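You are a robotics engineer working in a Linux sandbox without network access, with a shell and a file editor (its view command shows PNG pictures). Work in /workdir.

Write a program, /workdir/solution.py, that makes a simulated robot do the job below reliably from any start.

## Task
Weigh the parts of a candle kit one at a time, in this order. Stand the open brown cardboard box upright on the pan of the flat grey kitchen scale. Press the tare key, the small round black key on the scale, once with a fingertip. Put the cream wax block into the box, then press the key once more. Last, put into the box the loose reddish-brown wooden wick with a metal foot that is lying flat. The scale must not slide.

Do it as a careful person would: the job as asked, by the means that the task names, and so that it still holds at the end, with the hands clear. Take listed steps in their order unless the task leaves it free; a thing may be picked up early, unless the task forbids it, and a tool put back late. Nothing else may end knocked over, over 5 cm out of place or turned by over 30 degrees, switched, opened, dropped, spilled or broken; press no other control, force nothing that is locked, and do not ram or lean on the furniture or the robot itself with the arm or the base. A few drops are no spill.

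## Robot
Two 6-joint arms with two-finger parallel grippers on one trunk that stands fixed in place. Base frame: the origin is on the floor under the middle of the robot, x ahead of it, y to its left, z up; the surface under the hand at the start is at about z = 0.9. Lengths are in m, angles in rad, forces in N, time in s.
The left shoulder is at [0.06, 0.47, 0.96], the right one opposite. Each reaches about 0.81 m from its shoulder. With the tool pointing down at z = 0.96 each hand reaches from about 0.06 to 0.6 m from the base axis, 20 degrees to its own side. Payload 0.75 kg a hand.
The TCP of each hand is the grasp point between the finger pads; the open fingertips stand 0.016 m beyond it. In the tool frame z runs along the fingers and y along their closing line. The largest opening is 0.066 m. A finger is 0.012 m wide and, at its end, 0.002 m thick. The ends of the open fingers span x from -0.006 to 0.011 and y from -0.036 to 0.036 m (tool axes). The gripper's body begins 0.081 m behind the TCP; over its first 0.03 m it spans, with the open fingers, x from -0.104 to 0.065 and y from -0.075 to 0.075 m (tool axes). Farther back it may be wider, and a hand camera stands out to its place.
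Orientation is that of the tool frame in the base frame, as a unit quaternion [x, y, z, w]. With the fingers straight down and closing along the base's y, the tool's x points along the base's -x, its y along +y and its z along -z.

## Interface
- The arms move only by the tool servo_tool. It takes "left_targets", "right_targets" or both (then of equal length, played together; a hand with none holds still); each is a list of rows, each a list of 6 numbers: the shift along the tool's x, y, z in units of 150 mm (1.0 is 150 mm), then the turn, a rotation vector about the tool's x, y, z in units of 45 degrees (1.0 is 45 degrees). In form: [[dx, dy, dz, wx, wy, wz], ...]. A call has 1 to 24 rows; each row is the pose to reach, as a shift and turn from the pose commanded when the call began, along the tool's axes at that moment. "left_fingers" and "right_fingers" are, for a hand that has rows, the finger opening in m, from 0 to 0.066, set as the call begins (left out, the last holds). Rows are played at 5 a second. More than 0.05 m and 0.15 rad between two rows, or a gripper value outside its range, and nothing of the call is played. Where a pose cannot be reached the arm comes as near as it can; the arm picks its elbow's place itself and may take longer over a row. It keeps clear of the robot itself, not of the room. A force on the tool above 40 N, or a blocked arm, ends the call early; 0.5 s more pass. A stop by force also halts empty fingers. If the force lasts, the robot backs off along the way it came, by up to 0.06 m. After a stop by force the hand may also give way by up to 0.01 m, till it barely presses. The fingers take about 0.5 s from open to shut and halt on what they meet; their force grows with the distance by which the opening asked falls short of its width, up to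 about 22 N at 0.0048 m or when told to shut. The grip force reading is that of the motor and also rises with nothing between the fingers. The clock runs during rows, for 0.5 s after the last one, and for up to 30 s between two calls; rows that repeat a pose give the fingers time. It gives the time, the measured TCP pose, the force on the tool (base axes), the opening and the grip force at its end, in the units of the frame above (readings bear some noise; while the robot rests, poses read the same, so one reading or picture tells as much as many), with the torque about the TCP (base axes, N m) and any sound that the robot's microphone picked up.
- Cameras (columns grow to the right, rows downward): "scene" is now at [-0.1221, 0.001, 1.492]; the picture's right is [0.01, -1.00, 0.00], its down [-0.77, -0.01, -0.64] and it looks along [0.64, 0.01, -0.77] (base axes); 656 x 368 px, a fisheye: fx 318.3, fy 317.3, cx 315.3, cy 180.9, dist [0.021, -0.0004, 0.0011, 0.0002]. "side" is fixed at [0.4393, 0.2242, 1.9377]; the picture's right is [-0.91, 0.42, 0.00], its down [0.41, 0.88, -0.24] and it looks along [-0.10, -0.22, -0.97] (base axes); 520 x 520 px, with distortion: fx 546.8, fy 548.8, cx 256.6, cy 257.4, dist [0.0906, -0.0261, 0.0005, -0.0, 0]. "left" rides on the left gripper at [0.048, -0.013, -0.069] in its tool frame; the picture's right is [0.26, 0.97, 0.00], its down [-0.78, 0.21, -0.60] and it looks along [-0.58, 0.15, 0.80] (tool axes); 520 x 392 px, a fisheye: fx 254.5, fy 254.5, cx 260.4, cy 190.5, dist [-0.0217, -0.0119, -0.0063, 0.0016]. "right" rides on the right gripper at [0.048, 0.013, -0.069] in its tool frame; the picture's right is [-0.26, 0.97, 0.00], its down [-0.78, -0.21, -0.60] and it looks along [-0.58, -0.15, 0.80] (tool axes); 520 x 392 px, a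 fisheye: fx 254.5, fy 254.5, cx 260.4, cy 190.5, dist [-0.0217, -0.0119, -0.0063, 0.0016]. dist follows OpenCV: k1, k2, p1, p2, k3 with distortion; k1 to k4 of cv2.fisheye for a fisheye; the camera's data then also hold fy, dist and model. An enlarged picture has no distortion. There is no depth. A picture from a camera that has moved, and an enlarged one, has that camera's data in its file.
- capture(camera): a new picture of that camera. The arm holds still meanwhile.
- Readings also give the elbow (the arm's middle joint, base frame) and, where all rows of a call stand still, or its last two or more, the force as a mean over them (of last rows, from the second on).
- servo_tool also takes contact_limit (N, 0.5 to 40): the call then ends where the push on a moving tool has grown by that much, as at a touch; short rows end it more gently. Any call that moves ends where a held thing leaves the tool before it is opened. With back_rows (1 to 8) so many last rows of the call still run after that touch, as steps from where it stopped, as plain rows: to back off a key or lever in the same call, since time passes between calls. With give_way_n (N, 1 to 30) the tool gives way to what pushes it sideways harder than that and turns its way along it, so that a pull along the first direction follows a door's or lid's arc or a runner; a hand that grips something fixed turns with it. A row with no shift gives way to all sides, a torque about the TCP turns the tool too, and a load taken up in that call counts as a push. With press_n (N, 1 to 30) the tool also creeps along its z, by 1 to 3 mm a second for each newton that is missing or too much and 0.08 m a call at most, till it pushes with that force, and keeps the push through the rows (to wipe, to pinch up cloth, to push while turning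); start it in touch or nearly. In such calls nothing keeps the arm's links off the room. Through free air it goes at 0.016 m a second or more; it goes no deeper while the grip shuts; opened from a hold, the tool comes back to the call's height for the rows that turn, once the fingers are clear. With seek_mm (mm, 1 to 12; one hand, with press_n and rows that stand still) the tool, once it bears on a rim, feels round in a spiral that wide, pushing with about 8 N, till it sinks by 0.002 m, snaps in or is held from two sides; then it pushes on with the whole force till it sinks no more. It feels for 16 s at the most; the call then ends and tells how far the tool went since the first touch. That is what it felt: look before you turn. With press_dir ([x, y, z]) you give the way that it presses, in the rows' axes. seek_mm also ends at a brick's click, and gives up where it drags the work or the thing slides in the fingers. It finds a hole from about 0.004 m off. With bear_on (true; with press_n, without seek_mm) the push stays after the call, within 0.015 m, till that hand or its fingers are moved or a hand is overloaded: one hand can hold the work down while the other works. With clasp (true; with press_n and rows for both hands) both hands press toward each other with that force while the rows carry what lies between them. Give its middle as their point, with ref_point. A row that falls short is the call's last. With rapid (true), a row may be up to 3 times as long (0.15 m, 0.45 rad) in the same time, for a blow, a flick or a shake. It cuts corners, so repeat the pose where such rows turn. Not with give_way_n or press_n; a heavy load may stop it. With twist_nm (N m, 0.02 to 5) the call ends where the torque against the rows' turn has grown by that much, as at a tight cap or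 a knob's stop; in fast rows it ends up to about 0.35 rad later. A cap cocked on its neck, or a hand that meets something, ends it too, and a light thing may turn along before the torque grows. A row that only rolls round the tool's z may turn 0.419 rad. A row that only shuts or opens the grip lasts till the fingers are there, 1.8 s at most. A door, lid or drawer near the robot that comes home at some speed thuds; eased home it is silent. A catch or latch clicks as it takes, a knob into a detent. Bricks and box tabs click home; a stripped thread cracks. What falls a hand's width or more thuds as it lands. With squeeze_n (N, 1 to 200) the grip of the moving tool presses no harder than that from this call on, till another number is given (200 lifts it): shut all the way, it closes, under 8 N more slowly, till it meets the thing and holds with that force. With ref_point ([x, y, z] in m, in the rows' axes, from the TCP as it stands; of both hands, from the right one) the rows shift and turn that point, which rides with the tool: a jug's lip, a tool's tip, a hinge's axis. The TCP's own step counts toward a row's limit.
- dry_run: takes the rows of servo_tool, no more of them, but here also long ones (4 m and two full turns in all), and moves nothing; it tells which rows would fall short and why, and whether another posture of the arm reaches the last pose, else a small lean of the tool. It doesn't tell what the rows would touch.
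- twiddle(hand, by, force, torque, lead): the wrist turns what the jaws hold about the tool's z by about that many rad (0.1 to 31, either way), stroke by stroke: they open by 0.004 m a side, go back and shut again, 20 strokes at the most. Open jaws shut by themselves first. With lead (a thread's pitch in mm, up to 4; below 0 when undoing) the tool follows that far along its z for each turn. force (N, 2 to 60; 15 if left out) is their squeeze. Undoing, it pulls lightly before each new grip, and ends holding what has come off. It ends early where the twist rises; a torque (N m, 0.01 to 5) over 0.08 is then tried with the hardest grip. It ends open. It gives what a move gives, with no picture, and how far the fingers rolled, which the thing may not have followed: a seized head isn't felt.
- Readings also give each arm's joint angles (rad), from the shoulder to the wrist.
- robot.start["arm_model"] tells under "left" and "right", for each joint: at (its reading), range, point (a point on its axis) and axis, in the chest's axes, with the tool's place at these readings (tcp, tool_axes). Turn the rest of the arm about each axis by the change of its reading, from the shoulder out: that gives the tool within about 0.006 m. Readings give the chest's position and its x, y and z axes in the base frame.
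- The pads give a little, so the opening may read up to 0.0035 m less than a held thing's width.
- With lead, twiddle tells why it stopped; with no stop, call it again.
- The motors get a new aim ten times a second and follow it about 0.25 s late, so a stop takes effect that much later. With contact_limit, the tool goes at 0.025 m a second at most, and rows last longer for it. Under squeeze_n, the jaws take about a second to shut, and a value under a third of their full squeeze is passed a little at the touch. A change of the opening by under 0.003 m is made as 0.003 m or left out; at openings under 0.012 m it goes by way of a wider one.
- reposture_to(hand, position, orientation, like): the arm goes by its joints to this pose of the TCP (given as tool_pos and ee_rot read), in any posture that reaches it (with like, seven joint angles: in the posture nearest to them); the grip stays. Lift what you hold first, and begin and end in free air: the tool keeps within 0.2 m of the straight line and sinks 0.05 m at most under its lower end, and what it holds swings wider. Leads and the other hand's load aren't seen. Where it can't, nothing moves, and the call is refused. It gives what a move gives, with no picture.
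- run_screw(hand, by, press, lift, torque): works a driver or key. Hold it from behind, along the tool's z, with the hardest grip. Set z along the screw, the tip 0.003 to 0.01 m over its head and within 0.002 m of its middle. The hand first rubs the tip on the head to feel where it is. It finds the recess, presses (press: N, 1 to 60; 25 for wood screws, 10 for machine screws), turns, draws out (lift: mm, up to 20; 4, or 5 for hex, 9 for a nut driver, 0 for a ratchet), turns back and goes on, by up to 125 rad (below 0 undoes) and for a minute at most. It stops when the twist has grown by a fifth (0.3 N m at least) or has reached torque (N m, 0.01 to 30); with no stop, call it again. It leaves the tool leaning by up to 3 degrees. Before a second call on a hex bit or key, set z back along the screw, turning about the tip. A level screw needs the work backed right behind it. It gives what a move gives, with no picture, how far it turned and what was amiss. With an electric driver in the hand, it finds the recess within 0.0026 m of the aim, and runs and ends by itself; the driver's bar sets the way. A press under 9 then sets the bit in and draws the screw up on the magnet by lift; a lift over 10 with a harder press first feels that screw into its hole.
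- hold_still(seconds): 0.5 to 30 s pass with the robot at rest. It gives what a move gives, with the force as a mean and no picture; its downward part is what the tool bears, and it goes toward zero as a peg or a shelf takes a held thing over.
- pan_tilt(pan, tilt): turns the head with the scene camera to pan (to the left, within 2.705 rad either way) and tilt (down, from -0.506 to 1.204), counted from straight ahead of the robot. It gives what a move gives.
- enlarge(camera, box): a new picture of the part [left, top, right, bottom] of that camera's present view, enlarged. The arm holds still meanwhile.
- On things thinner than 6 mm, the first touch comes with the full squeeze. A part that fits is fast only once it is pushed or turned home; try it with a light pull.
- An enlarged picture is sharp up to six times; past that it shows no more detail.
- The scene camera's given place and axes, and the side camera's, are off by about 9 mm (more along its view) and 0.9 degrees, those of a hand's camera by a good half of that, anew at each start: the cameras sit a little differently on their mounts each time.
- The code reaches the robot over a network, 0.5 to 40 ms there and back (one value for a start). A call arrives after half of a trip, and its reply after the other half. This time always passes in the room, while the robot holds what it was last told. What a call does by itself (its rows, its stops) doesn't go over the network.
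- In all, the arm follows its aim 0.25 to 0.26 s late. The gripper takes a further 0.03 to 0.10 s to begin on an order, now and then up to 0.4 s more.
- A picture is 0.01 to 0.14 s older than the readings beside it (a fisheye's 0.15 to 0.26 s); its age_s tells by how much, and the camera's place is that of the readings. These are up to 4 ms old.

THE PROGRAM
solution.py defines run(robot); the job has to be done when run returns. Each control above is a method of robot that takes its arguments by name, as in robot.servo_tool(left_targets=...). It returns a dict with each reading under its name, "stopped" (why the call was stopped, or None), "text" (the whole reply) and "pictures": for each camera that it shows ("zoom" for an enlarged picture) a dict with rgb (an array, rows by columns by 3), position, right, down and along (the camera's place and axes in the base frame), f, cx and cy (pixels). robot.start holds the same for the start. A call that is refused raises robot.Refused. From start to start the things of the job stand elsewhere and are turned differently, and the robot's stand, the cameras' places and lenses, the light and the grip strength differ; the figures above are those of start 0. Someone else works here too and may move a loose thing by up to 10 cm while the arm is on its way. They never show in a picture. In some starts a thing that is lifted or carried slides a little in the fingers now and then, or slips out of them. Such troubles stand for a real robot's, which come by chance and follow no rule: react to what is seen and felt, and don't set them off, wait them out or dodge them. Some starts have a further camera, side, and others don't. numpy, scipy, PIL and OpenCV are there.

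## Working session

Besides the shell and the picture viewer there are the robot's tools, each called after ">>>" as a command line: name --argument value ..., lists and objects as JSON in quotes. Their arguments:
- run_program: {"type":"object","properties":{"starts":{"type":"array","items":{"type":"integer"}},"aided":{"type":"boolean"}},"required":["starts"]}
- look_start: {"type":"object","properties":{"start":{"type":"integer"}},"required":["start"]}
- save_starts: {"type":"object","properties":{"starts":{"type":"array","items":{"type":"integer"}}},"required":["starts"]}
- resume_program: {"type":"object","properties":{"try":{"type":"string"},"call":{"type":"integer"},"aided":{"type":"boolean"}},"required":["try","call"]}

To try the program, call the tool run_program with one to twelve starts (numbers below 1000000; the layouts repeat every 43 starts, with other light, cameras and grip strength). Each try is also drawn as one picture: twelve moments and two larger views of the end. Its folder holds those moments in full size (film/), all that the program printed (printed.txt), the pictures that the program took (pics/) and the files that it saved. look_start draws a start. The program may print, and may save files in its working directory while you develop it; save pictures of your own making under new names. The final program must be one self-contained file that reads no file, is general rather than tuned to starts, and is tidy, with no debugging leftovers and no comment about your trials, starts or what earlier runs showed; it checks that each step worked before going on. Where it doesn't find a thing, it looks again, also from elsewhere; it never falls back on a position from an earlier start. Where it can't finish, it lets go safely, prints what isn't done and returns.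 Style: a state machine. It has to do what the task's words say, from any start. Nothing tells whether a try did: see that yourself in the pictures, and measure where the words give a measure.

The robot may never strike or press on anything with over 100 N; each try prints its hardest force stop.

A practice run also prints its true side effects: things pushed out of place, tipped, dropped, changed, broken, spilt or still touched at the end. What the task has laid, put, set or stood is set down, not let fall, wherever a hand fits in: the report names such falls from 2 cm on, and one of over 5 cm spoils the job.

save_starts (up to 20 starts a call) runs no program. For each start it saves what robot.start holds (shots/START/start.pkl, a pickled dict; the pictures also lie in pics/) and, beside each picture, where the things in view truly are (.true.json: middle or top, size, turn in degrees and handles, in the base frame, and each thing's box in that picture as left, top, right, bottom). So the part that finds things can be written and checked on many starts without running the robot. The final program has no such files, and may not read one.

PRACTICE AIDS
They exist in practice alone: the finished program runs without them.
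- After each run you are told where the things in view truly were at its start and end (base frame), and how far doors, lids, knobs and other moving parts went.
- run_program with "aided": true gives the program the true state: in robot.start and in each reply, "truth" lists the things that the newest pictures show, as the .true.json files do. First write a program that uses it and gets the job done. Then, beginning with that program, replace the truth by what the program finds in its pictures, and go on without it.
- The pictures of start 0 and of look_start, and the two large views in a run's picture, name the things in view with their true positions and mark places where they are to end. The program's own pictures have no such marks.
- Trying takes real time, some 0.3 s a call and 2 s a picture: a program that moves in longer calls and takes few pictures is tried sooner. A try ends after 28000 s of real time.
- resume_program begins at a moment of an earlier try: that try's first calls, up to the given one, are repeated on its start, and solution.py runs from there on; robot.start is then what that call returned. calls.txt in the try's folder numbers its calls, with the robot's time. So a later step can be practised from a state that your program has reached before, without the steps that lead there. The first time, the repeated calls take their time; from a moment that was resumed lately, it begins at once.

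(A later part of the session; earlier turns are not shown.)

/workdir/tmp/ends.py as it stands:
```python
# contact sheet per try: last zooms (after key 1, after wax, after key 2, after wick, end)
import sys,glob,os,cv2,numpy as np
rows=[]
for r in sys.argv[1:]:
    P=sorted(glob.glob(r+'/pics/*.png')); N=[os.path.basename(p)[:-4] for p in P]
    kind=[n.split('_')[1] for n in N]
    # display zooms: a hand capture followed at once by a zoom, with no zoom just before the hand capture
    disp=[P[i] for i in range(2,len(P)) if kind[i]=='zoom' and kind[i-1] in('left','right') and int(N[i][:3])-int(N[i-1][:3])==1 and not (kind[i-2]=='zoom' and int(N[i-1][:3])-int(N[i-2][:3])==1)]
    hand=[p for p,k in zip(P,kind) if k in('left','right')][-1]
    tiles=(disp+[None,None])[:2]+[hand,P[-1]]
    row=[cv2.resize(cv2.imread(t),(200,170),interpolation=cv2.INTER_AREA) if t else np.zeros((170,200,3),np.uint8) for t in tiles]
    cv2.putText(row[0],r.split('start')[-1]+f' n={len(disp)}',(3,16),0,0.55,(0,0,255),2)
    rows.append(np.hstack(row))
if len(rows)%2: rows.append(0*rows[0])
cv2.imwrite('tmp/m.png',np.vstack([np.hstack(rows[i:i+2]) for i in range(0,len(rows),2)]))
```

>>> run_program --starts '[215,216,217,218,219,220,221,222,223,224,225,226]' --aided false

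```text
start 215: the program ran to its end; ended at 328 s after 145 calls; force stops 0; side effects: none; picture: runs/036_start215/film.png
truly, at the start (base frame, m): open gift box middle [0.44, 0.272, 0.945], turned -117.0 degrees; kitchen scale pan top [0.538, -0.023, 0.918], turned -82.0 degrees; kitchen scale tare button middle [0.443, -0.093, 0.919], slid to -0.0 (shut 0.0, open 0.002); wax block middle [0.612, -0.212, 0.914], turned -26.0 degrees; spare wooden wick middle [0.444, -0.2, 0.904], turned -90.0 degrees; kitchen scale middle [0.52, -0.026, 0.909], turned -82.0 degrees; wick drawer middle [0.453, 0.12, 0.775], slid to 0.0 (shut 0.0, open 0.36)
truly, at the end (base frame, m): open gift box middle [0.538, -0.021, 0.963], turned -172.0 degrees; kitchen scale pan top [0.538, -0.023, 0.918], turned -82.0 degrees; kitchen scale tare button middle [0.443, -0.093, 0.919], slid to -0.0 (shut 0.0, open 0.002); wax block middle [0.551, -0.015, 0.936], turned 8.0 degrees; spare wooden wick middle [0.532, -0.029, 0.951], turned 144.0 degrees; kitchen scale middle [0.52, -0.026, 0.909], turned -82.0 degrees; thank-you card middle [0.555, -0.475, 0.9], turned -96.0 degrees; ink pad middle [0.549, -0.345, 0.907], turned -90.0 degrees
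truly, parts that move: kitchen scale tare button slides from 0 (shut) to 2 (open) mm: -0 at the start, -0 to 2 on the way, -0 at the end; wick drawer slides from 0 (shut) to 360 (open) mm: 0 at the start, 0 to 0 on the way, 0 at the end; wax tap turns from 0 (shut) to 90 (open) degrees: 0 at the start, 0 to 0 on the way, 0 at the end; melter heat dial turns from 0 (shut) to 180 (open) degrees: 0 at the start, 0 to 0 on the way, 0 at the end; melter switch turns from 0 (shut) to 50 (open) degrees: -0 at the start, -0 to -0 on the way, -0 at the end; ink pad lid turns from 0 (shut) to 180 (open) degrees: 180 at the start, 180 to 180 on the way, 180 at the end; mould drawer slides from 0 (shut) to 360 (open) mm: 0 at the start, 0 to 0 on the way, 0 at the end; small spray bottle trigger turns from 0 (shut) to 20 (open) degrees: -0 at the start, -0 to -0 on the way, -0 at the end
Done: stand the box on the pan
Done: tare the box
Done: put the wax into the box
Done: tare the wax
Done: put the wick into the box

start 216: the program ran to its end; ended at 312 s after 155 calls; force stops 0; side effects: none; picture: runs/036_start216/film.png
truly, at the start (base frame, m): open gift box middle [0.45, 0.257, 0.945], turned 140.0 degrees; kitchen scale pan top [0.406, 0.003, 0.918], turned -75.0 degrees; kitchen scale tare button middle [0.32, -0.077, 0.919], slid to -0.0 (shut 0.0, open 0.002); wax block middle [0.593, -0.187, 0.914], turned 12.0 degrees; spare wooden wick middle [0.444, -0.2, 0.904], turned -90.0 degrees; kitchen scale middle [0.389, -0.002, 0.909], turned -75.0 degrees; thank-you card middle [0.555, -0.475, 0.9], turned -96.0 degrees; ink pad middle [0.549, -0.345, 0.907], turned -90.0 degrees; mould drawer middle [0.453, -0.46, 0.775], slid to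 0.0 (shut 0.0, open 0.36); ink pad lid middle [0.622, -0.345, 0.903], turned to 180.0 degrees (shut 0.0, open 180.0); small flat lid mould middle [0.623, -0.63, 0.905], turned -90.0 degrees; wick drawer middle [0.453, 0.12, 0.775], slid to 0.0 (shut 0.0, open 0.36)
truly, at the end (base frame, m): open gift box middle [0.406, 0.004, 0.963], turned -166.0 degrees; kitchen scale pan top [0.406, 0.003, 0.918], turned -75.0 degrees; kitchen scale tare button middle [0.32, -0.077, 0.919], slid to -0.0 (shut 0.0, open 0.002); wax block middle [0.401, 0.004, 0.936], turned 14.0 degrees; spare wooden wick middle [0.402, 0.0, 0.95], turned 151.0 degrees; kitchen scale middle [0.389, -0.002, 0.909], turned -75.0 degrees; thank-you card middle [0.555, -0.475, 0.9], turned -96.0 degrees
truly, parts that move: kitchen scale tare button slides from 0 (shut) to 2 (open) mm: -0 at the start, -0 to 2 on the way, -0 at the end; mould drawer slides from 0 (shut) to 360 (open) mm: 0 at the start, 0 to 0 on the way, 0 at the end; ink pad lid turns from 0 (shut) to 180 (open) degrees: 180 at the start, 180 to 180 on the way, 180 at the end; wick drawer slides from 0 (shut) to 360 (open) mm: 0 at the start, 0 to 0 on the way, 0 at the end; wax tap turns from 0 (shut) to 90 (open) degrees: 0 at the start, 0 to 0 on the way, 0 at the end; melter heat dial turns from 0 (shut) to 180 (open) degrees: 0 at the start, 0 to 0 on the way, 0 at the end; melter switch turns from 0 (shut) to 50 (open) degrees: -0 at the start, -0 to -0 on the way, -0 at the end; small spray bottle trigger turns from 0 (shut) to 20 (open) degrees: -0 at the start, -0 to -0 on the way, -0 at the end
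Done: stand the box on the pan
Done: tare the box
Done: put the wax into the box
Done: tare the wax
Done: put the wick into the box

start 217: the program ran to its end; ended at 327 s after 150 calls; force stops 0; side effects: none; picture: runs/036_start217/film.png
truly, at the start (base frame, m): open gift box middle [0.384, 0.183, 0.945], turned -158.0 degrees; kitchen scale pan top [0.451, -0.02, 0.918], turned 96.0 degrees; kitchen scale tare button middle [0.548, 0.046, 0.919], slid to -0.0 (shut 0.0, open 0.002); wax block middle [0.568, -0.209, 0.914], turned -114.0 degrees; spare wooden wick middle [0.444, -0.2, 0.904], turned -90.0 degrees; kitchen scale middle [0.469, -0.018, 0.909], turned 96.0 degrees; thank-you card middle [0.555, -0.475, 0.9], turned -96.0 degrees; ink pad middle [0.549, -0.345, 0.907], turned -90.0 degrees; mould drawer middle [0.453, -0.46, 0.775], slid to 0.0 (shut 0.0, open 0.36); ink pad lid middle [0.622, -0.345, 0.903], turned to 180.0 degrees (shut 0.0, open 180.0); wick drawer middle [0.453, 0.12, 0.775], slid to 0.0 (shut 0.0, open 0.36); small flat lid mould middle [0.623, -0.63, 0.905], turned -90.0 degrees
truly, at the end (base frame, m): open gift box middle [0.449, -0.022, 0.963], turned -173.0 degrees; kitchen scale pan top [0.451, -0.02, 0.918], turned 96.0 degrees; kitchen scale tare button middle [0.548, 0.046, 0.919], slid to -0.0 (shut 0.0, open 0.002); wax block middle [0.451, -0.02, 0.936], turned -172.0 degrees; spare wooden wick middle [0.449, -0.028, 0.95], turned 146.0 degrees; kitchen scale middle [0.469, -0.018, 0.909], turned 96.0 degrees; thank-you card middle [0.555, -0.475, 0.9], turned -96.0 degrees
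truly, parts that move: kitchen scale tare button slides from 0 (shut) to 2 (open) mm: -0 at the start, -0 to 2 on the way, -0 at the end; mould drawer slides from 0 (shut) to 360 (open) mm: 0 at the start, 0 to 0 on the way, 0 at the end; ink pad lid turns from 0 (shut) to 180 (open) degrees: 180 at the start, 180 to 180 on the way, 180 at the end; wick drawer slides from 0 (shut) to 360 (open) mm: 0 at the start, 0 to 0 on the way, 0 at the end; wax tap turns from 0 (shut) to 90 (open) degrees: 0 at the start, 0 to 0 on the way, 0 at the end; melter heat dial turns from 0 (shut) to 180 (open) degrees: 0 at the start, 0 to 0 on the way, 0 at the end; melter switch turns from 0 (shut) to 50 (open) degrees: -0 at the start, -0 to -0 on the way, -0 at the end; fragrance pump slides from 0 (shut) to 13 (open) mm: -0 at the start, -0 to -0 on the way, -0 at the end
Done: stand the box on the pan
Done: tare the box
Done: put the wax into the box
Done: tare the wax
Done: put the wick into the box

start 218: the program ran to its end; ended at 435 s after 183 calls; force stops 0; side effects: none; picture: runs/036_start218/film.png
truly, at the start (base frame, m): open gift box middle [0.331, 0.146, 0.945], turned 72.0 degrees; kitchen scale pan top [0.636, -0.045, 0.918], turned -99.0 degrees; kitchen scale tare button middle [0.524, -0.082, 0.919], slid to -0.0 (shut 0.0, open 0.002); wax block middle [0.61, -0.229, 0.914], turned 98.0 degrees; spare wooden wick middle [0.444, -0.25, 0.904], turned -90.0 degrees; kitchen scale middle [0.618, -0.042, 0.909], turned -99.0 degrees; wax tap middle [0.67, 0.258, 1.118], turned to 0.0 degrees (shut 0.0, open 90.0)
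truly, at the end (base frame, m): open gift box middle [0.638, -0.043, 0.963], turned -9.0 degrees; kitchen scale pan top [0.636, -0.045, 0.918], turned -100.0 degrees; kitchen scale tare button middle [0.524, -0.082, 0.919], slid to -0.0 (shut 0.0, open 0.002); wax block middle [0.661, -0.044, 0.936], turned -109.0 degrees; spare wooden wick middle [0.64, -0.029, 0.95], turned 45.0 degrees; kitchen scale middle [0.618, -0.042, 0.909], turned -100.0 degrees; thank-you card middle [0.555, -0.525, 0.9], turned -96.0 degrees; ink pad middle [0.549, -0.395, 0.907], turned -90.0 degrees
truly, parts that move: kitchen scale tare button slides from 0 (shut) to 2 (open) mm: -0 at the start, -0 to 2 on the way, -0 at the end; wax tap turns from 0 (shut) to 90 (open) degrees: 0 at the start, 0 to 0 on the way, 0 at the end; wick drawer slides from 0 (shut) to 360 (open) mm: 0 at the start, 0 to 0 on the way, 0 at the end; melter heat dial turns from 0 (shut) to 180 (open) degrees: 0 at the start, 0 to 0 on the way, 0 at the end; melter switch turns from 0 (shut) to 50 (open) degrees: -0 at the start, -0 to -0 on the way, -0 at the end; fragrance pump slides from 0 (shut) to 13 (open) mm: -0 at the start, -0 to -0 on the way, -0 at the end; ink pad lid turns from 0 (shut) to 180 (open) degrees: 180 at the start, 180 to 180 on the way, 180 at the end; small spray bottle trigger turns from 0 (shut) to 20 (open) degrees: -0 at the start, -0 to -0 on the way, -0 at the end
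Done: stand the box on the pan
Done: tare the box
Done: put the wax into the box
Done: tare the wax
Done: put the wick into the box

start 219: the program ran to its end; ended at 319 s after 148 calls; force stops 0; side effects: none; picture: runs/036_start219/film.png
truly, at the start (base frame, m): open gift box middle [0.383, 0.226, 0.945], turned 123.0 degrees; kitchen scale pan top [0.494, 0.026, 0.918], turned -96.0 degrees; kitchen scale tare button middle [0.385, -0.018, 0.919], slid to -0.0 (shut 0.0, open 0.002); wax block middle [0.61, -0.181, 0.914], turned -123.0 degrees; spare wooden wick middle [0.444, -0.15, 0.904], turned -90.0 degrees; kitchen scale middle [0.476, 0.028, 0.909], turned -96.0 degrees; thank-you card middle [0.555, -0.425, 0.9], turned -96.0 degrees; ink pad middle [0.549, -0.295, 0.907], turned -90.0 degrees; mould drawer middle [0.453, -0.41, 0.775], slid to 0.0 (shut 0.0, open 0.36); small flat lid mould middle [0.623, -0.58, 0.905], turned -90.0 degrees; ink pad lid middle [0.622, -0.295, 0.903], turned to 180.0 degrees (shut 0.0, open 180.0); small candle middle [0.688, -0.503, 0.933], turned 10.0 degrees; wick drawer middle [0.453, 0.17, 0.775], slid to 0.0 (shut 0.0, open 0.36)
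truly, at the end (base frame, m): open gift box middle [0.492, 0.027, 0.963], turned 174.0 degrees; kitchen scale pan top [0.494, 0.026, 0.918], turned -96.0 degrees; kitchen scale tare button middle [0.385, -0.018, 0.919], slid to -0.0 (shut 0.0, open 0.002); wax block middle [0.5, 0.042, 0.936], turned -104.0 degrees; spare wooden wick middle [0.482, 0.027, 0.958], turned 168.0 degrees; kitchen scale middle [0.476, 0.028, 0.909], turned -96.0 degrees; thank-you card middle [0.555, -0.425, 0.9], turned -96.0 degrees
truly, parts that move: kitchen scale tare button slides from 0 (shut) to 2 (open) mm: -0 at the start, -0 to 2 on the way, -0 at the end; mould drawer slides from 0 (shut) to 360 (open) mm: 0 at the start, 0 to 0 on the way, 0 at the end; ink pad lid turns from 0 (shut) to 180 (open) degrees: 180 at the start, 180 to 180 on the way, 180 at the end; wick drawer slides from 0 (shut) to 360 (open) mm: 0 at the start, 0 to 0 on the way, 0 at the end; wax tap turns from 0 (shut) to 90 (open) degrees: 0 at the start, 0 to 0 on the way, 0 at the end; melter heat dial turns from 0 (shut) to 180 (open) degrees: 0 at the start, 0 to 0 on the way, 0 at the end; melter switch turns from 0 (shut) to 50 (open) degrees: -0 at the start, -0 to -0 on the way, -0 at the end; fragrance pump slides from 0 (shut) to 13 (open) mm: -0 at the start, -0 to -0 on the way, -0 at the end
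Done: stand the box on the pan
Done: tare the box
Done: put the wax into the box
Done: tare the wax
Done: put the wick into the box

start 220: the program ran to its end; ended at 349 s after 157 calls; force stops 0; side effects: none; picture: runs/036_start220/film.png
truly, at the start (base frame, m): open gift box middle [0.516, 0.192, 0.945], turned -100.0 degrees; kitchen scale pan top [0.508, 0.02, 0.918], turned -90.0 degrees; kitchen scale tare button middle [0.404, -0.035, 0.919], slid to -0.0 (shut 0.0, open 0.002); wax block middle [0.44, -0.233, 0.914], turned -125.0 degrees; spare wooden wick middle [0.444, -0.15, 0.904], turned -90.0 degrees; kitchen scale middle [0.49, 0.02, 0.909], turned -90.0 degrees; ink pad middle [0.549, -0.295, 0.907], turned -90.0 degrees; wick drawer middle [0.453, 0.17, 0.775], slid to 0.0 (shut 0.0, open 0.36)
truly, at the end (base frame, m): open gift box middle [0.511, 0.021, 0.963], turned 180.0 degrees; kitchen scale pan top [0.508, 0.02, 0.918], turned -90.0 degrees; kitchen scale tare button middle [0.404, -0.035, 0.919], slid to -0.0 (shut 0.0, open 0.002); wax block middle [0.524, 0.034, 0.936], turned -95.0 degrees; spare wooden wick middle [0.503, 0.027, 0.951], turned 136.0 degrees; kitchen scale middle [0.49, 0.02, 0.909], turned -90.0 degrees; thank-you card middle [0.555, -0.425, 0.9], turned -96.0 degrees
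truly, parts that move: kitchen scale tare button slides from 0 (shut) to 2 (open) mm: -0 at the start, -0 to 2 on the way, -0 at the end; wick drawer slides from 0 (shut) to 360 (open) mm: 0 at the start, 0 to 0 on the way, 0 at the end; wax tap turns from 0 (shut) to 90 (open) degrees: 0 at the start, 0 to 0 on the way, 0 at the end; melter heat dial turns from 0 (shut) to 180 (open) degrees: 0 at the start, 0 to 0 on the way, 0 at the end; fragrance pump slides from 0 (shut) to 13 (open) mm: -0 at the start, -0 to -0 on the way, -0 at the end; ink pad lid turns from 0 (shut) to 180 (open) degrees: 180 at the start, 180 to 180 on the way, 180 at the end; mould drawer slides from 0 (shut) to 360 (open) mm: 0 at the start, 0 to 0 on the way, 0 at the end; fourth pin of the small stand slides from -10 (shut) to 15 (open) mm: 0 at the start, 0 to 0 on the way, 0 at the end
Done: stand the box on the pan
Done: tare the box
Done: put the wax into the box
Done: tare the wax
Done: put the wick into the box

start 221: the program ran to its end; ended at 309 s after 151 calls; force stops 0; side effects: none; picture: runs/036_start221/film.png
truly, at the start (base frame, m): open gift box middle [0.347, 0.111, 0.945], turned 97.0 degrees; kitchen scale pan top [0.38, -0.094, 0.918], turned 105.0 degrees; kitchen scale tare button middle [0.465, -0.013, 0.919], slid to -0.0 (shut 0.0, open 0.002); wax block middle [0.566, -0.274, 0.914], turned -87.0 degrees; spare wooden wick middle [0.444, -0.3, 0.904], turned -90.0 degrees; kitchen scale middle [0.397, -0.089, 0.909], turned 105.0 degrees
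truly, at the end (base frame, m): open gift box middle [0.376, -0.092, 0.963], turned 105.0 degrees; kitchen scale pan top [0.38, -0.094, 0.918], turned 105.0 degrees; kitchen scale tare button middle [0.465, -0.013, 0.919], slid to -0.0 (shut 0.0, open 0.002); wax block middle [0.375, -0.09, 0.936], turned -74.0 degrees; spare wooden wick middle [0.374, -0.092, 0.95], turned 152.0 degrees; kitchen scale middle [0.397, -0.089, 0.909], turned 105.0 degrees; ink pad middle [0.549, -0.445, 0.907], turned -90.0 degrees; thank-you card middle [0.555, -0.575, 0.9], turned -96.0 degrees
truly, parts that move: kitchen scale tare button slides from 0 (shut) to 2 (open) mm: -0 at the start, -0 to 2 on the way, -0 at the end; wick drawer slides from 0 (shut) to 360 (open) mm: 0 at the start, 0 to 0 on the way, 0 at the end; wax tap turns from 0 (shut) to 90 (open) degrees: 0 at the start, 0 to 0 on the way, 0 at the end; melter heat dial turns from 0 (shut) to 180 (open) degrees: 0 at the start, 0 to 0 on the way, 0 at the end; ink pad lid turns from 0 (shut) to 180 (open) degrees: 180 at the start, 180 to 180 on the way, 180 at the end; small spray bottle trigger turns from 0 (shut) to 20 (open) degrees: -0 at the start, -0 to -0 on the way, -0 at the end; fragrance pump slides from 0 (shut) to 13 (open) mm: -0 at the start, -0 to -0 on the way, -0 at the end; mould drawer slides from 0 (shut) to 360 (open) mm: 0 at the start, 0 to 0 on the way, 0 at the end
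Done: stand the box on the pan
Done: tare the box
Done: put the wax into the box
Done: tare the wax
Done: put the wick into the box

start 222: the program ran to its end; ended at 350 s after 157 calls; force stops 0; side effects: none; picture: runs/036_start222/film.png
truly, at the start (base frame, m): open gift box middle [0.364, 0.018, 0.945], turned 35.0 degrees; kitchen scale pan top [0.501, -0.249, 0.918], turned 92.0 degrees; kitchen scale tare button middle [0.603, -0.191, 0.919], slid to -0.0 (shut 0.0, open 0.002); wax block middle [0.572, -0.409, 0.914], turned -145.0 degrees; spare wooden wick middle [0.444, -0.4, 0.904], turned -90.0 degrees; kitchen scale middle [0.519, -0.248, 0.909], turned 92.0 degrees; ink pad middle [0.549, -0.545, 0.907], turned -90.0 degrees
truly, at the end (base frame, m): open gift box middle [0.5, -0.248, 0.963], turned 1.0 degrees; kitchen scale pan top [0.501, -0.249, 0.918], turned 92.0 degrees; kitchen scale tare button middle [0.603, -0.191, 0.919], slid to -0.0 (shut 0.0, open 0.002); wax block middle [0.501, -0.247, 0.936], turned -179.0 degrees; spare wooden wick middle [0.499, -0.246, 0.95], turned 47.0 degrees; kitchen scale middle [0.519, -0.248, 0.909], turned 92.0 degrees; ink pad middle [0.549, -0.545, 0.907], turned -90.0 degrees
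truly, parts that move: kitchen scale tare button slides from 0 (shut) to 2 (open) mm: -0 at the start, -0 to 2 on the way, -0 at the end; wax tap turns from 0 (shut) to 90 (open) degrees: 0 at the start, 0 to 0 on the way, 0 at the end; wick drawer slides from 0 (shut) to 360 (open) mm: 0 at the start, 0 to 0 on the way, 0 at the end; melter heat dial turns from 0 (shut) to 180 (open) degrees: 0 at the start, 0 to 0 on the way, 0 at the end; melter switch turns from 0 (shut) to 50 (open) degrees: -0 at the start, -0 to -0 on the way, -0 at the end; ink pad lid turns from 0 (shut) to 180 (open) degrees: 180 at the start, 180 to 180 on the way, 180 at the end; small spray bottle trigger turns from 0 (shut) to 20 (open) degrees: -0 at the start, -0 to -0 on the way, -0 at the end; fragrance pump slides from 0 (shut) to 13 (open) mm: -0 at the start, -0 to -0 on the way, -0 at the end
Done: stand the box on the pan
Done: tare the box
Done: put the wax into the box
Done: tare the wax
Done: put the wick into the box

start 223: the program ran to its end; ended at 437 s after 196 calls; force stops 0; side effects: none; picture: runs/036_start223/film.png
truly, at the start (base frame, m): open gift box middle [0.49, 0.19, 0.945], turned 176.0 degrees; kitchen scale pan top [0.573, -0.005, 0.918], turned -91.0 degrees; kitchen scale tare button middle [0.468, -0.059, 0.919], slid to -0.0 (shut 0.0, open 0.002); wax block middle [0.63, -0.153, 0.914], turned -24.0 degrees; spare wooden wick middle [0.494, -0.15, 0.904], turned -90.0 degrees; kitchen scale middle [0.555, -0.005, 0.909], turned -91.0 degrees; wick drawer middle [0.503, 0.17, 0.775], slid to 0.0 (shut 0.0, open 0.36)
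truly, at the end (base frame, m): open gift box middle [0.579, -0.002, 0.963], turned 180.0 degrees; kitchen scale pan top [0.573, -0.005, 0.918], turned -91.0 degrees; kitchen scale tare button middle [0.468, -0.059, 0.919], slid to -0.0 (shut 0.0, open 0.002); wax block middle [0.6, 0.024, 0.936], turned -174.0 degrees; spare wooden wick middle [0.588, -0.013, 0.947], turned 139.0 degrees; kitchen scale middle [0.555, -0.005, 0.909], turned -91.0 degrees
truly, parts that move: kitchen scale tare button slides from 0 (shut) to 2 (open) mm: -0 at the start, -0 to 2 on the way, -0 at the end; wick drawer slides from 0 (shut) to 360 (open) mm: 0 at the start, 0 to 0 on the way, 0 at the end; wax tap turns from 0 (shut) to 90 (open) degrees: 0 at the start, 0 to 0 on the way, 0 at the end; melter heat dial turns from 0 (shut) to 180 (open) degrees: 0 at the start, 0 to 0 on the way, 0 at the end; melter switch turns from 0 (shut) to 50 (open) degrees: -0 at the start, -0 to -0 on the way, -0 at the end; ink pad lid turns from 0 (shut) to 180 (open) degrees: 180 at the start, 180 to 180 on the way, 180 at the end; fragrance pump slides from 0 (shut) to 13 (open) mm: -0 at the start, -0 to -0 on the way, -0 at the end; mould drawer slides from 0 (shut) to 360 (open) mm: 0 at the start, 0 to 0 on the way, 0 at the end
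Done: stand the box on the pan
Done: tare the box
Done: put the wax into the box
Done: tare the wax
Done: put the wick into the box

start 224: the program ran to its end; ended at 306 s after 147 calls; force stops 0; side effects: none; picture: runs/036_start224/film.png
truly, at the start (base frame, m): open gift box middle [0.505, 0.265, 0.945], turned 159.0 degrees; kitchen scale pan top [0.415, 0.013, 0.918], turned 80.0 degrees; kitchen scale tare button middle [0.527, 0.05, 0.919], slid to -0.0 (shut 0.0, open 0.002); wax block middle [0.634, -0.17, 0.914], turned -166.0 degrees; spare wooden wick middle [0.494, -0.2, 0.904], turned -90.0 degrees; kitchen scale middle [0.433, 0.01, 0.909], turned 80.0 degrees; thank-you card middle [0.605, -0.475, 0.9], turned -96.0 degrees; ink pad middle [0.599, -0.345, 0.907], turned -90.0 degrees; mould drawer middle [0.503, -0.46, 0.775], slid to 0.0 (shut 0.0, open 0.36); wax tap middle [0.72, 0.308, 1.118], turned to 0.0 degrees (shut 0.0, open 90.0); wick drawer middle [0.503, 0.12, 0.775], slid to 0.0 (shut 0.0, open 0.36)
truly, at the end (base frame, m): open gift box middle [0.41, 0.011, 0.963], turned 171.0 degrees; kitchen scale pan top [0.415, 0.013, 0.918], turned 80.0 degrees; kitchen scale tare button middle [0.527, 0.05, 0.919], slid to -0.0 (shut 0.0, open 0.002); wax block middle [0.41, 0.013, 0.936], turned -99.0 degrees; spare wooden wick middle [0.404, 0.017, 0.95], turned -50.0 degrees; kitchen scale middle [0.433, 0.01, 0.909], turned 80.0 degrees
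truly, parts that move: kitchen scale tare button slides from 0 (shut) to 2 (open) mm: -0 at the start, -0 to 2 on the way, -0 at the end; mould drawer slides from 0 (shut) to 360 (open) mm: 0 at the start, 0 to 0 on the way, 0 at the end; wax tap turns from 0 (shut) to 90 (open) degrees: 0 at the start, 0 to 0 on the way, 0 at the end; wick drawer slides from 0 (shut) to 360 (open) mm: 0 at the start, 0 to 0 on the way, 0 at the end; melter switch turns from 0 (shut) to 50 (open) degrees: -0 at the start, -0 to -0 on the way, -0 at the end; melter heat dial turns from 0 (shut) to 180 (open) degrees: 0 at the start, 0 to 0 on the way, 0 at the end; ink pad lid turns from 0 (shut) to 180 (open) degrees: 180 at the start, 180 to 180 on the way, 180 at the end; small spray bottle trigger turns from 0 (shut) to 20 (open) degrees: -0 at the start, -0 to -0 on the way, -0 at the end
Done: stand the box on the pan
Done: tare the box
Done: put the wax into the box
Done: tare the wax
Setback in CARRY: the right arm was stopped (stopped in row 20 (right hand): the held thing left the tool; the commanded pose is now the measured one)
Setback in CARRY: the wick is not in the hand
Done: put the wick into the box
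In doubt: the wick lies in the box, but was not set down there

start 225: the program ran to its end; ended at 336 s after 158 calls; force stops 0; side effects: none; picture: runs/036_start225/film.png
truly, at the start (base frame, m): open gift box middle [0.485, 0.261, 0.945], turned -157.0 degrees; kitchen scale pan top [0.496, -0.048, 0.918], turned 89.0 degrees; kitchen scale tare button middle [0.6, 0.006, 0.919], slid to -0.0 (shut 0.0, open 0.002); wax block middle [0.666, -0.22, 0.914], turned -107.0 degrees; spare wooden wick middle [0.544, -0.2, 0.904], turned -90.0 degrees; kitchen scale middle [0.514, -0.048, 0.909], turned 89.0 degrees; thank-you card middle [0.655, -0.475, 0.9], turned -96.0 degrees; ink pad middle [0.649, -0.345, 0.907], turned -90.0 degrees
truly, at the end (base frame, m): open gift box middle [0.499, -0.049, 0.963], turned -180.0 degrees; kitchen scale pan top [0.496, -0.048, 0.918], turned 90.0 degrees; kitchen scale tare button middle [0.6, 0.006, 0.919], slid to -0.0 (shut 0.0, open 0.002); wax block middle [0.512, -0.046, 0.936], turned -178.0 degrees; spare wooden wick middle [0.494, -0.041, 0.951], turned 53.0 degrees; kitchen scale middle [0.514, -0.048, 0.909], turned 90.0 degrees
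truly, parts that move: kitchen scale tare button slides from 0 (shut) to 2 (open) mm: -0 at the start, -0 to 2 on the way, -0 at the end; wax tap turns from 0 (shut) to 90 (open) degrees: 0 at the start, 0 to 0 on the way, 0 at the end; wick drawer slides from 0 (shut) to 360 (open) mm: 0 at the start, 0 to 0 on the way, 0 at the end; melter heat dial turns from 0 (shut) to 180 (open) degrees: 0 at the start, 0 to 0 on the way, 0 at the end; melter switch turns from 0 (shut) to 50 (open) degrees: -0 at the start, -0 to -0 on the way, -0 at the end; ink pad lid turns from 0 (shut) to 180 (open) degrees: 180 at the start, 180 to 180 on the way, 180 at the end; fragrance pump slides from 0 (shut) to 13 (open) mm: -0 at the start, -0 to -0 on the way, -0 at the end; small spray bottle trigger turns from 0 (shut) to 20 (open) degrees: -0 at the start, -0 to -0 on the way, -0 at the end
Done: stand the box on the pan
Done: tare the box
Done: put the wax into the box
Done: tare the wax
Done: put the wick into the box

start 226: the program ran to its end; ended at 313 s after 142 calls; force stops 0; side effects: none; picture: runs/036_start226/film.png
truly, at the start (base frame, m): open gift box middle [0.541, 0.162, 0.945], turned -82.0 degrees; kitchen scale pan top [0.453, -0.068, 0.918], turned -86.0 degrees; kitchen scale tare button middle [0.353, -0.13, 0.919], slid to -0.0 (shut 0.0, open 0.002); wax block middle [0.624, -0.186, 0.914], turned 105.0 degrees; spare wooden wick middle [0.444, -0.2, 0.904], turned -90.0 degrees; kitchen scale middle [0.435, -0.069, 0.909], turned -86.0 degrees; wick drawer middle [0.453, 0.12, 0.775], slid to 0.0 (shut 0.0, open 0.36)
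truly, at the end (base frame, m): open gift box middle [0.458, -0.067, 0.963], turned -86.0 degrees; kitchen scale pan top [0.453, -0.068, 0.918], turned -86.0 degrees; kitchen scale tare button middle [0.353, -0.13, 0.919], slid to -0.0 (shut 0.0, open 0.002); wax block middle [0.459, -0.065, 0.936], turned 9.0 degrees; spare wooden wick middle [0.467, -0.059, 0.95], turned -40.0 degrees; kitchen scale middle [0.435, -0.069, 0.909], turned -86.0 degrees; thank-you card middle [0.555, -0.475, 0.9], turned -96.0 degrees; ink pad middle [0.549, -0.345, 0.907], turned -90.0 degrees
truly, parts that move: kitchen scale tare button slides from 0 (shut) to 2 (open) mm: -0 at the start, -0 to 2 on the way, -0 at the end; wick drawer slides from 0 (shut) to 360 (open) mm: 0 at the start, 0 to 0 on the way, 0 at the end; wax tap turns from 0 (shut) to 90 (open) degrees: 0 at the start, 0 to 0 on the way, 0 at the end; melter heat dial turns from 0 (shut) to 180 (open) degrees: 0 at the start, 0 to 0 on the way, 0 at the end; melter switch turns from 0 (shut) to 50 (open) degrees: -0 at the start, -0 to -0 on the way, -0 at the end; ink pad lid turns from 0 (shut) to 180 (open) degrees: 180 at the start, 180 to 180 on the way, 180 at the end; mould drawer slides from 0 (shut) to 360 (open) mm: 0 at the start, 0 to 0 on the way, 0 at the end; small spray bottle trigger turns from 0 (shut) to 20 (open) degrees: -0 at the start, -0 to -0 on the way, -0 at the end
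Done: stand the box on the pan
Done: tare the box
Done: put the wax into the box
Done: tare the wax
Done: put the wick into the box
```

```bash
cd /workdir; python3 tmp/ends.py runs/036_* && cp tmp/m.png tmp/ends36.png; tail -28 runs/036_start224/calls.txt | tr '\n' ';'; python3 - <<'EOF'
import cv2,numpy as np,glob
P=sorted(glob.glob('/workdir/runs/036_start224/pics/*.png'))[-12:]
print([p[-13:] for p in P])
def tile(f):
    im=cv2.resize(cv2.imread(f),(340,270),interpolation=cv2.INTER_AREA); cv2.putText(im,f.split('/')[-1][:-4],(3,16),0,0.55,(0,0,255),2); return im
cv2.imwrite('/workdir/tmp/m.png',np.vstack([np.hstack([tile(f) for f in P[i:i+4]]) for i in range(0,12,4)]))
EOF
```

```text
120 245.9 s servo_tool;121 250.3 s servo_tool;122 251.8 s servo_tool;123 251.8 s enlarge;124 251.9 s capture;125 255.4 s servo_tool;126 255.4 s enlarge;127 255.5 s capture;128 258.1 s servo_tool;129 260.8 s servo_tool;130 263.3 s servo_tool;131 265.6 s servo_tool;132 267.2 s servo_tool;133 270.5 s servo_tool;134 270.5 s enlarge;135 270.5 s capture;136 270.8 s enlarge;137 278.5 s servo_tool;138 283.2 s servo_tool;139 283.2 s enlarge;140 283.3 s capture;141 289.0 s servo_tool;142 293.2 s servo_tool;143 293.2 s enlarge;144 300.4 s servo_tool;145 300.4 s capture;146 306.2 s servo_tool;147 306.2 s enlarge;['/148_zoom.png', '149_right.png', '/151_zoom.png', '152_right.png', '/160_zoom.png', '161_right.png', '/162_zoom.png', '/166_zoom.png', '167_right.png', '/171_zoom.png', '/173_left.png', '/175_zoom.png']
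```

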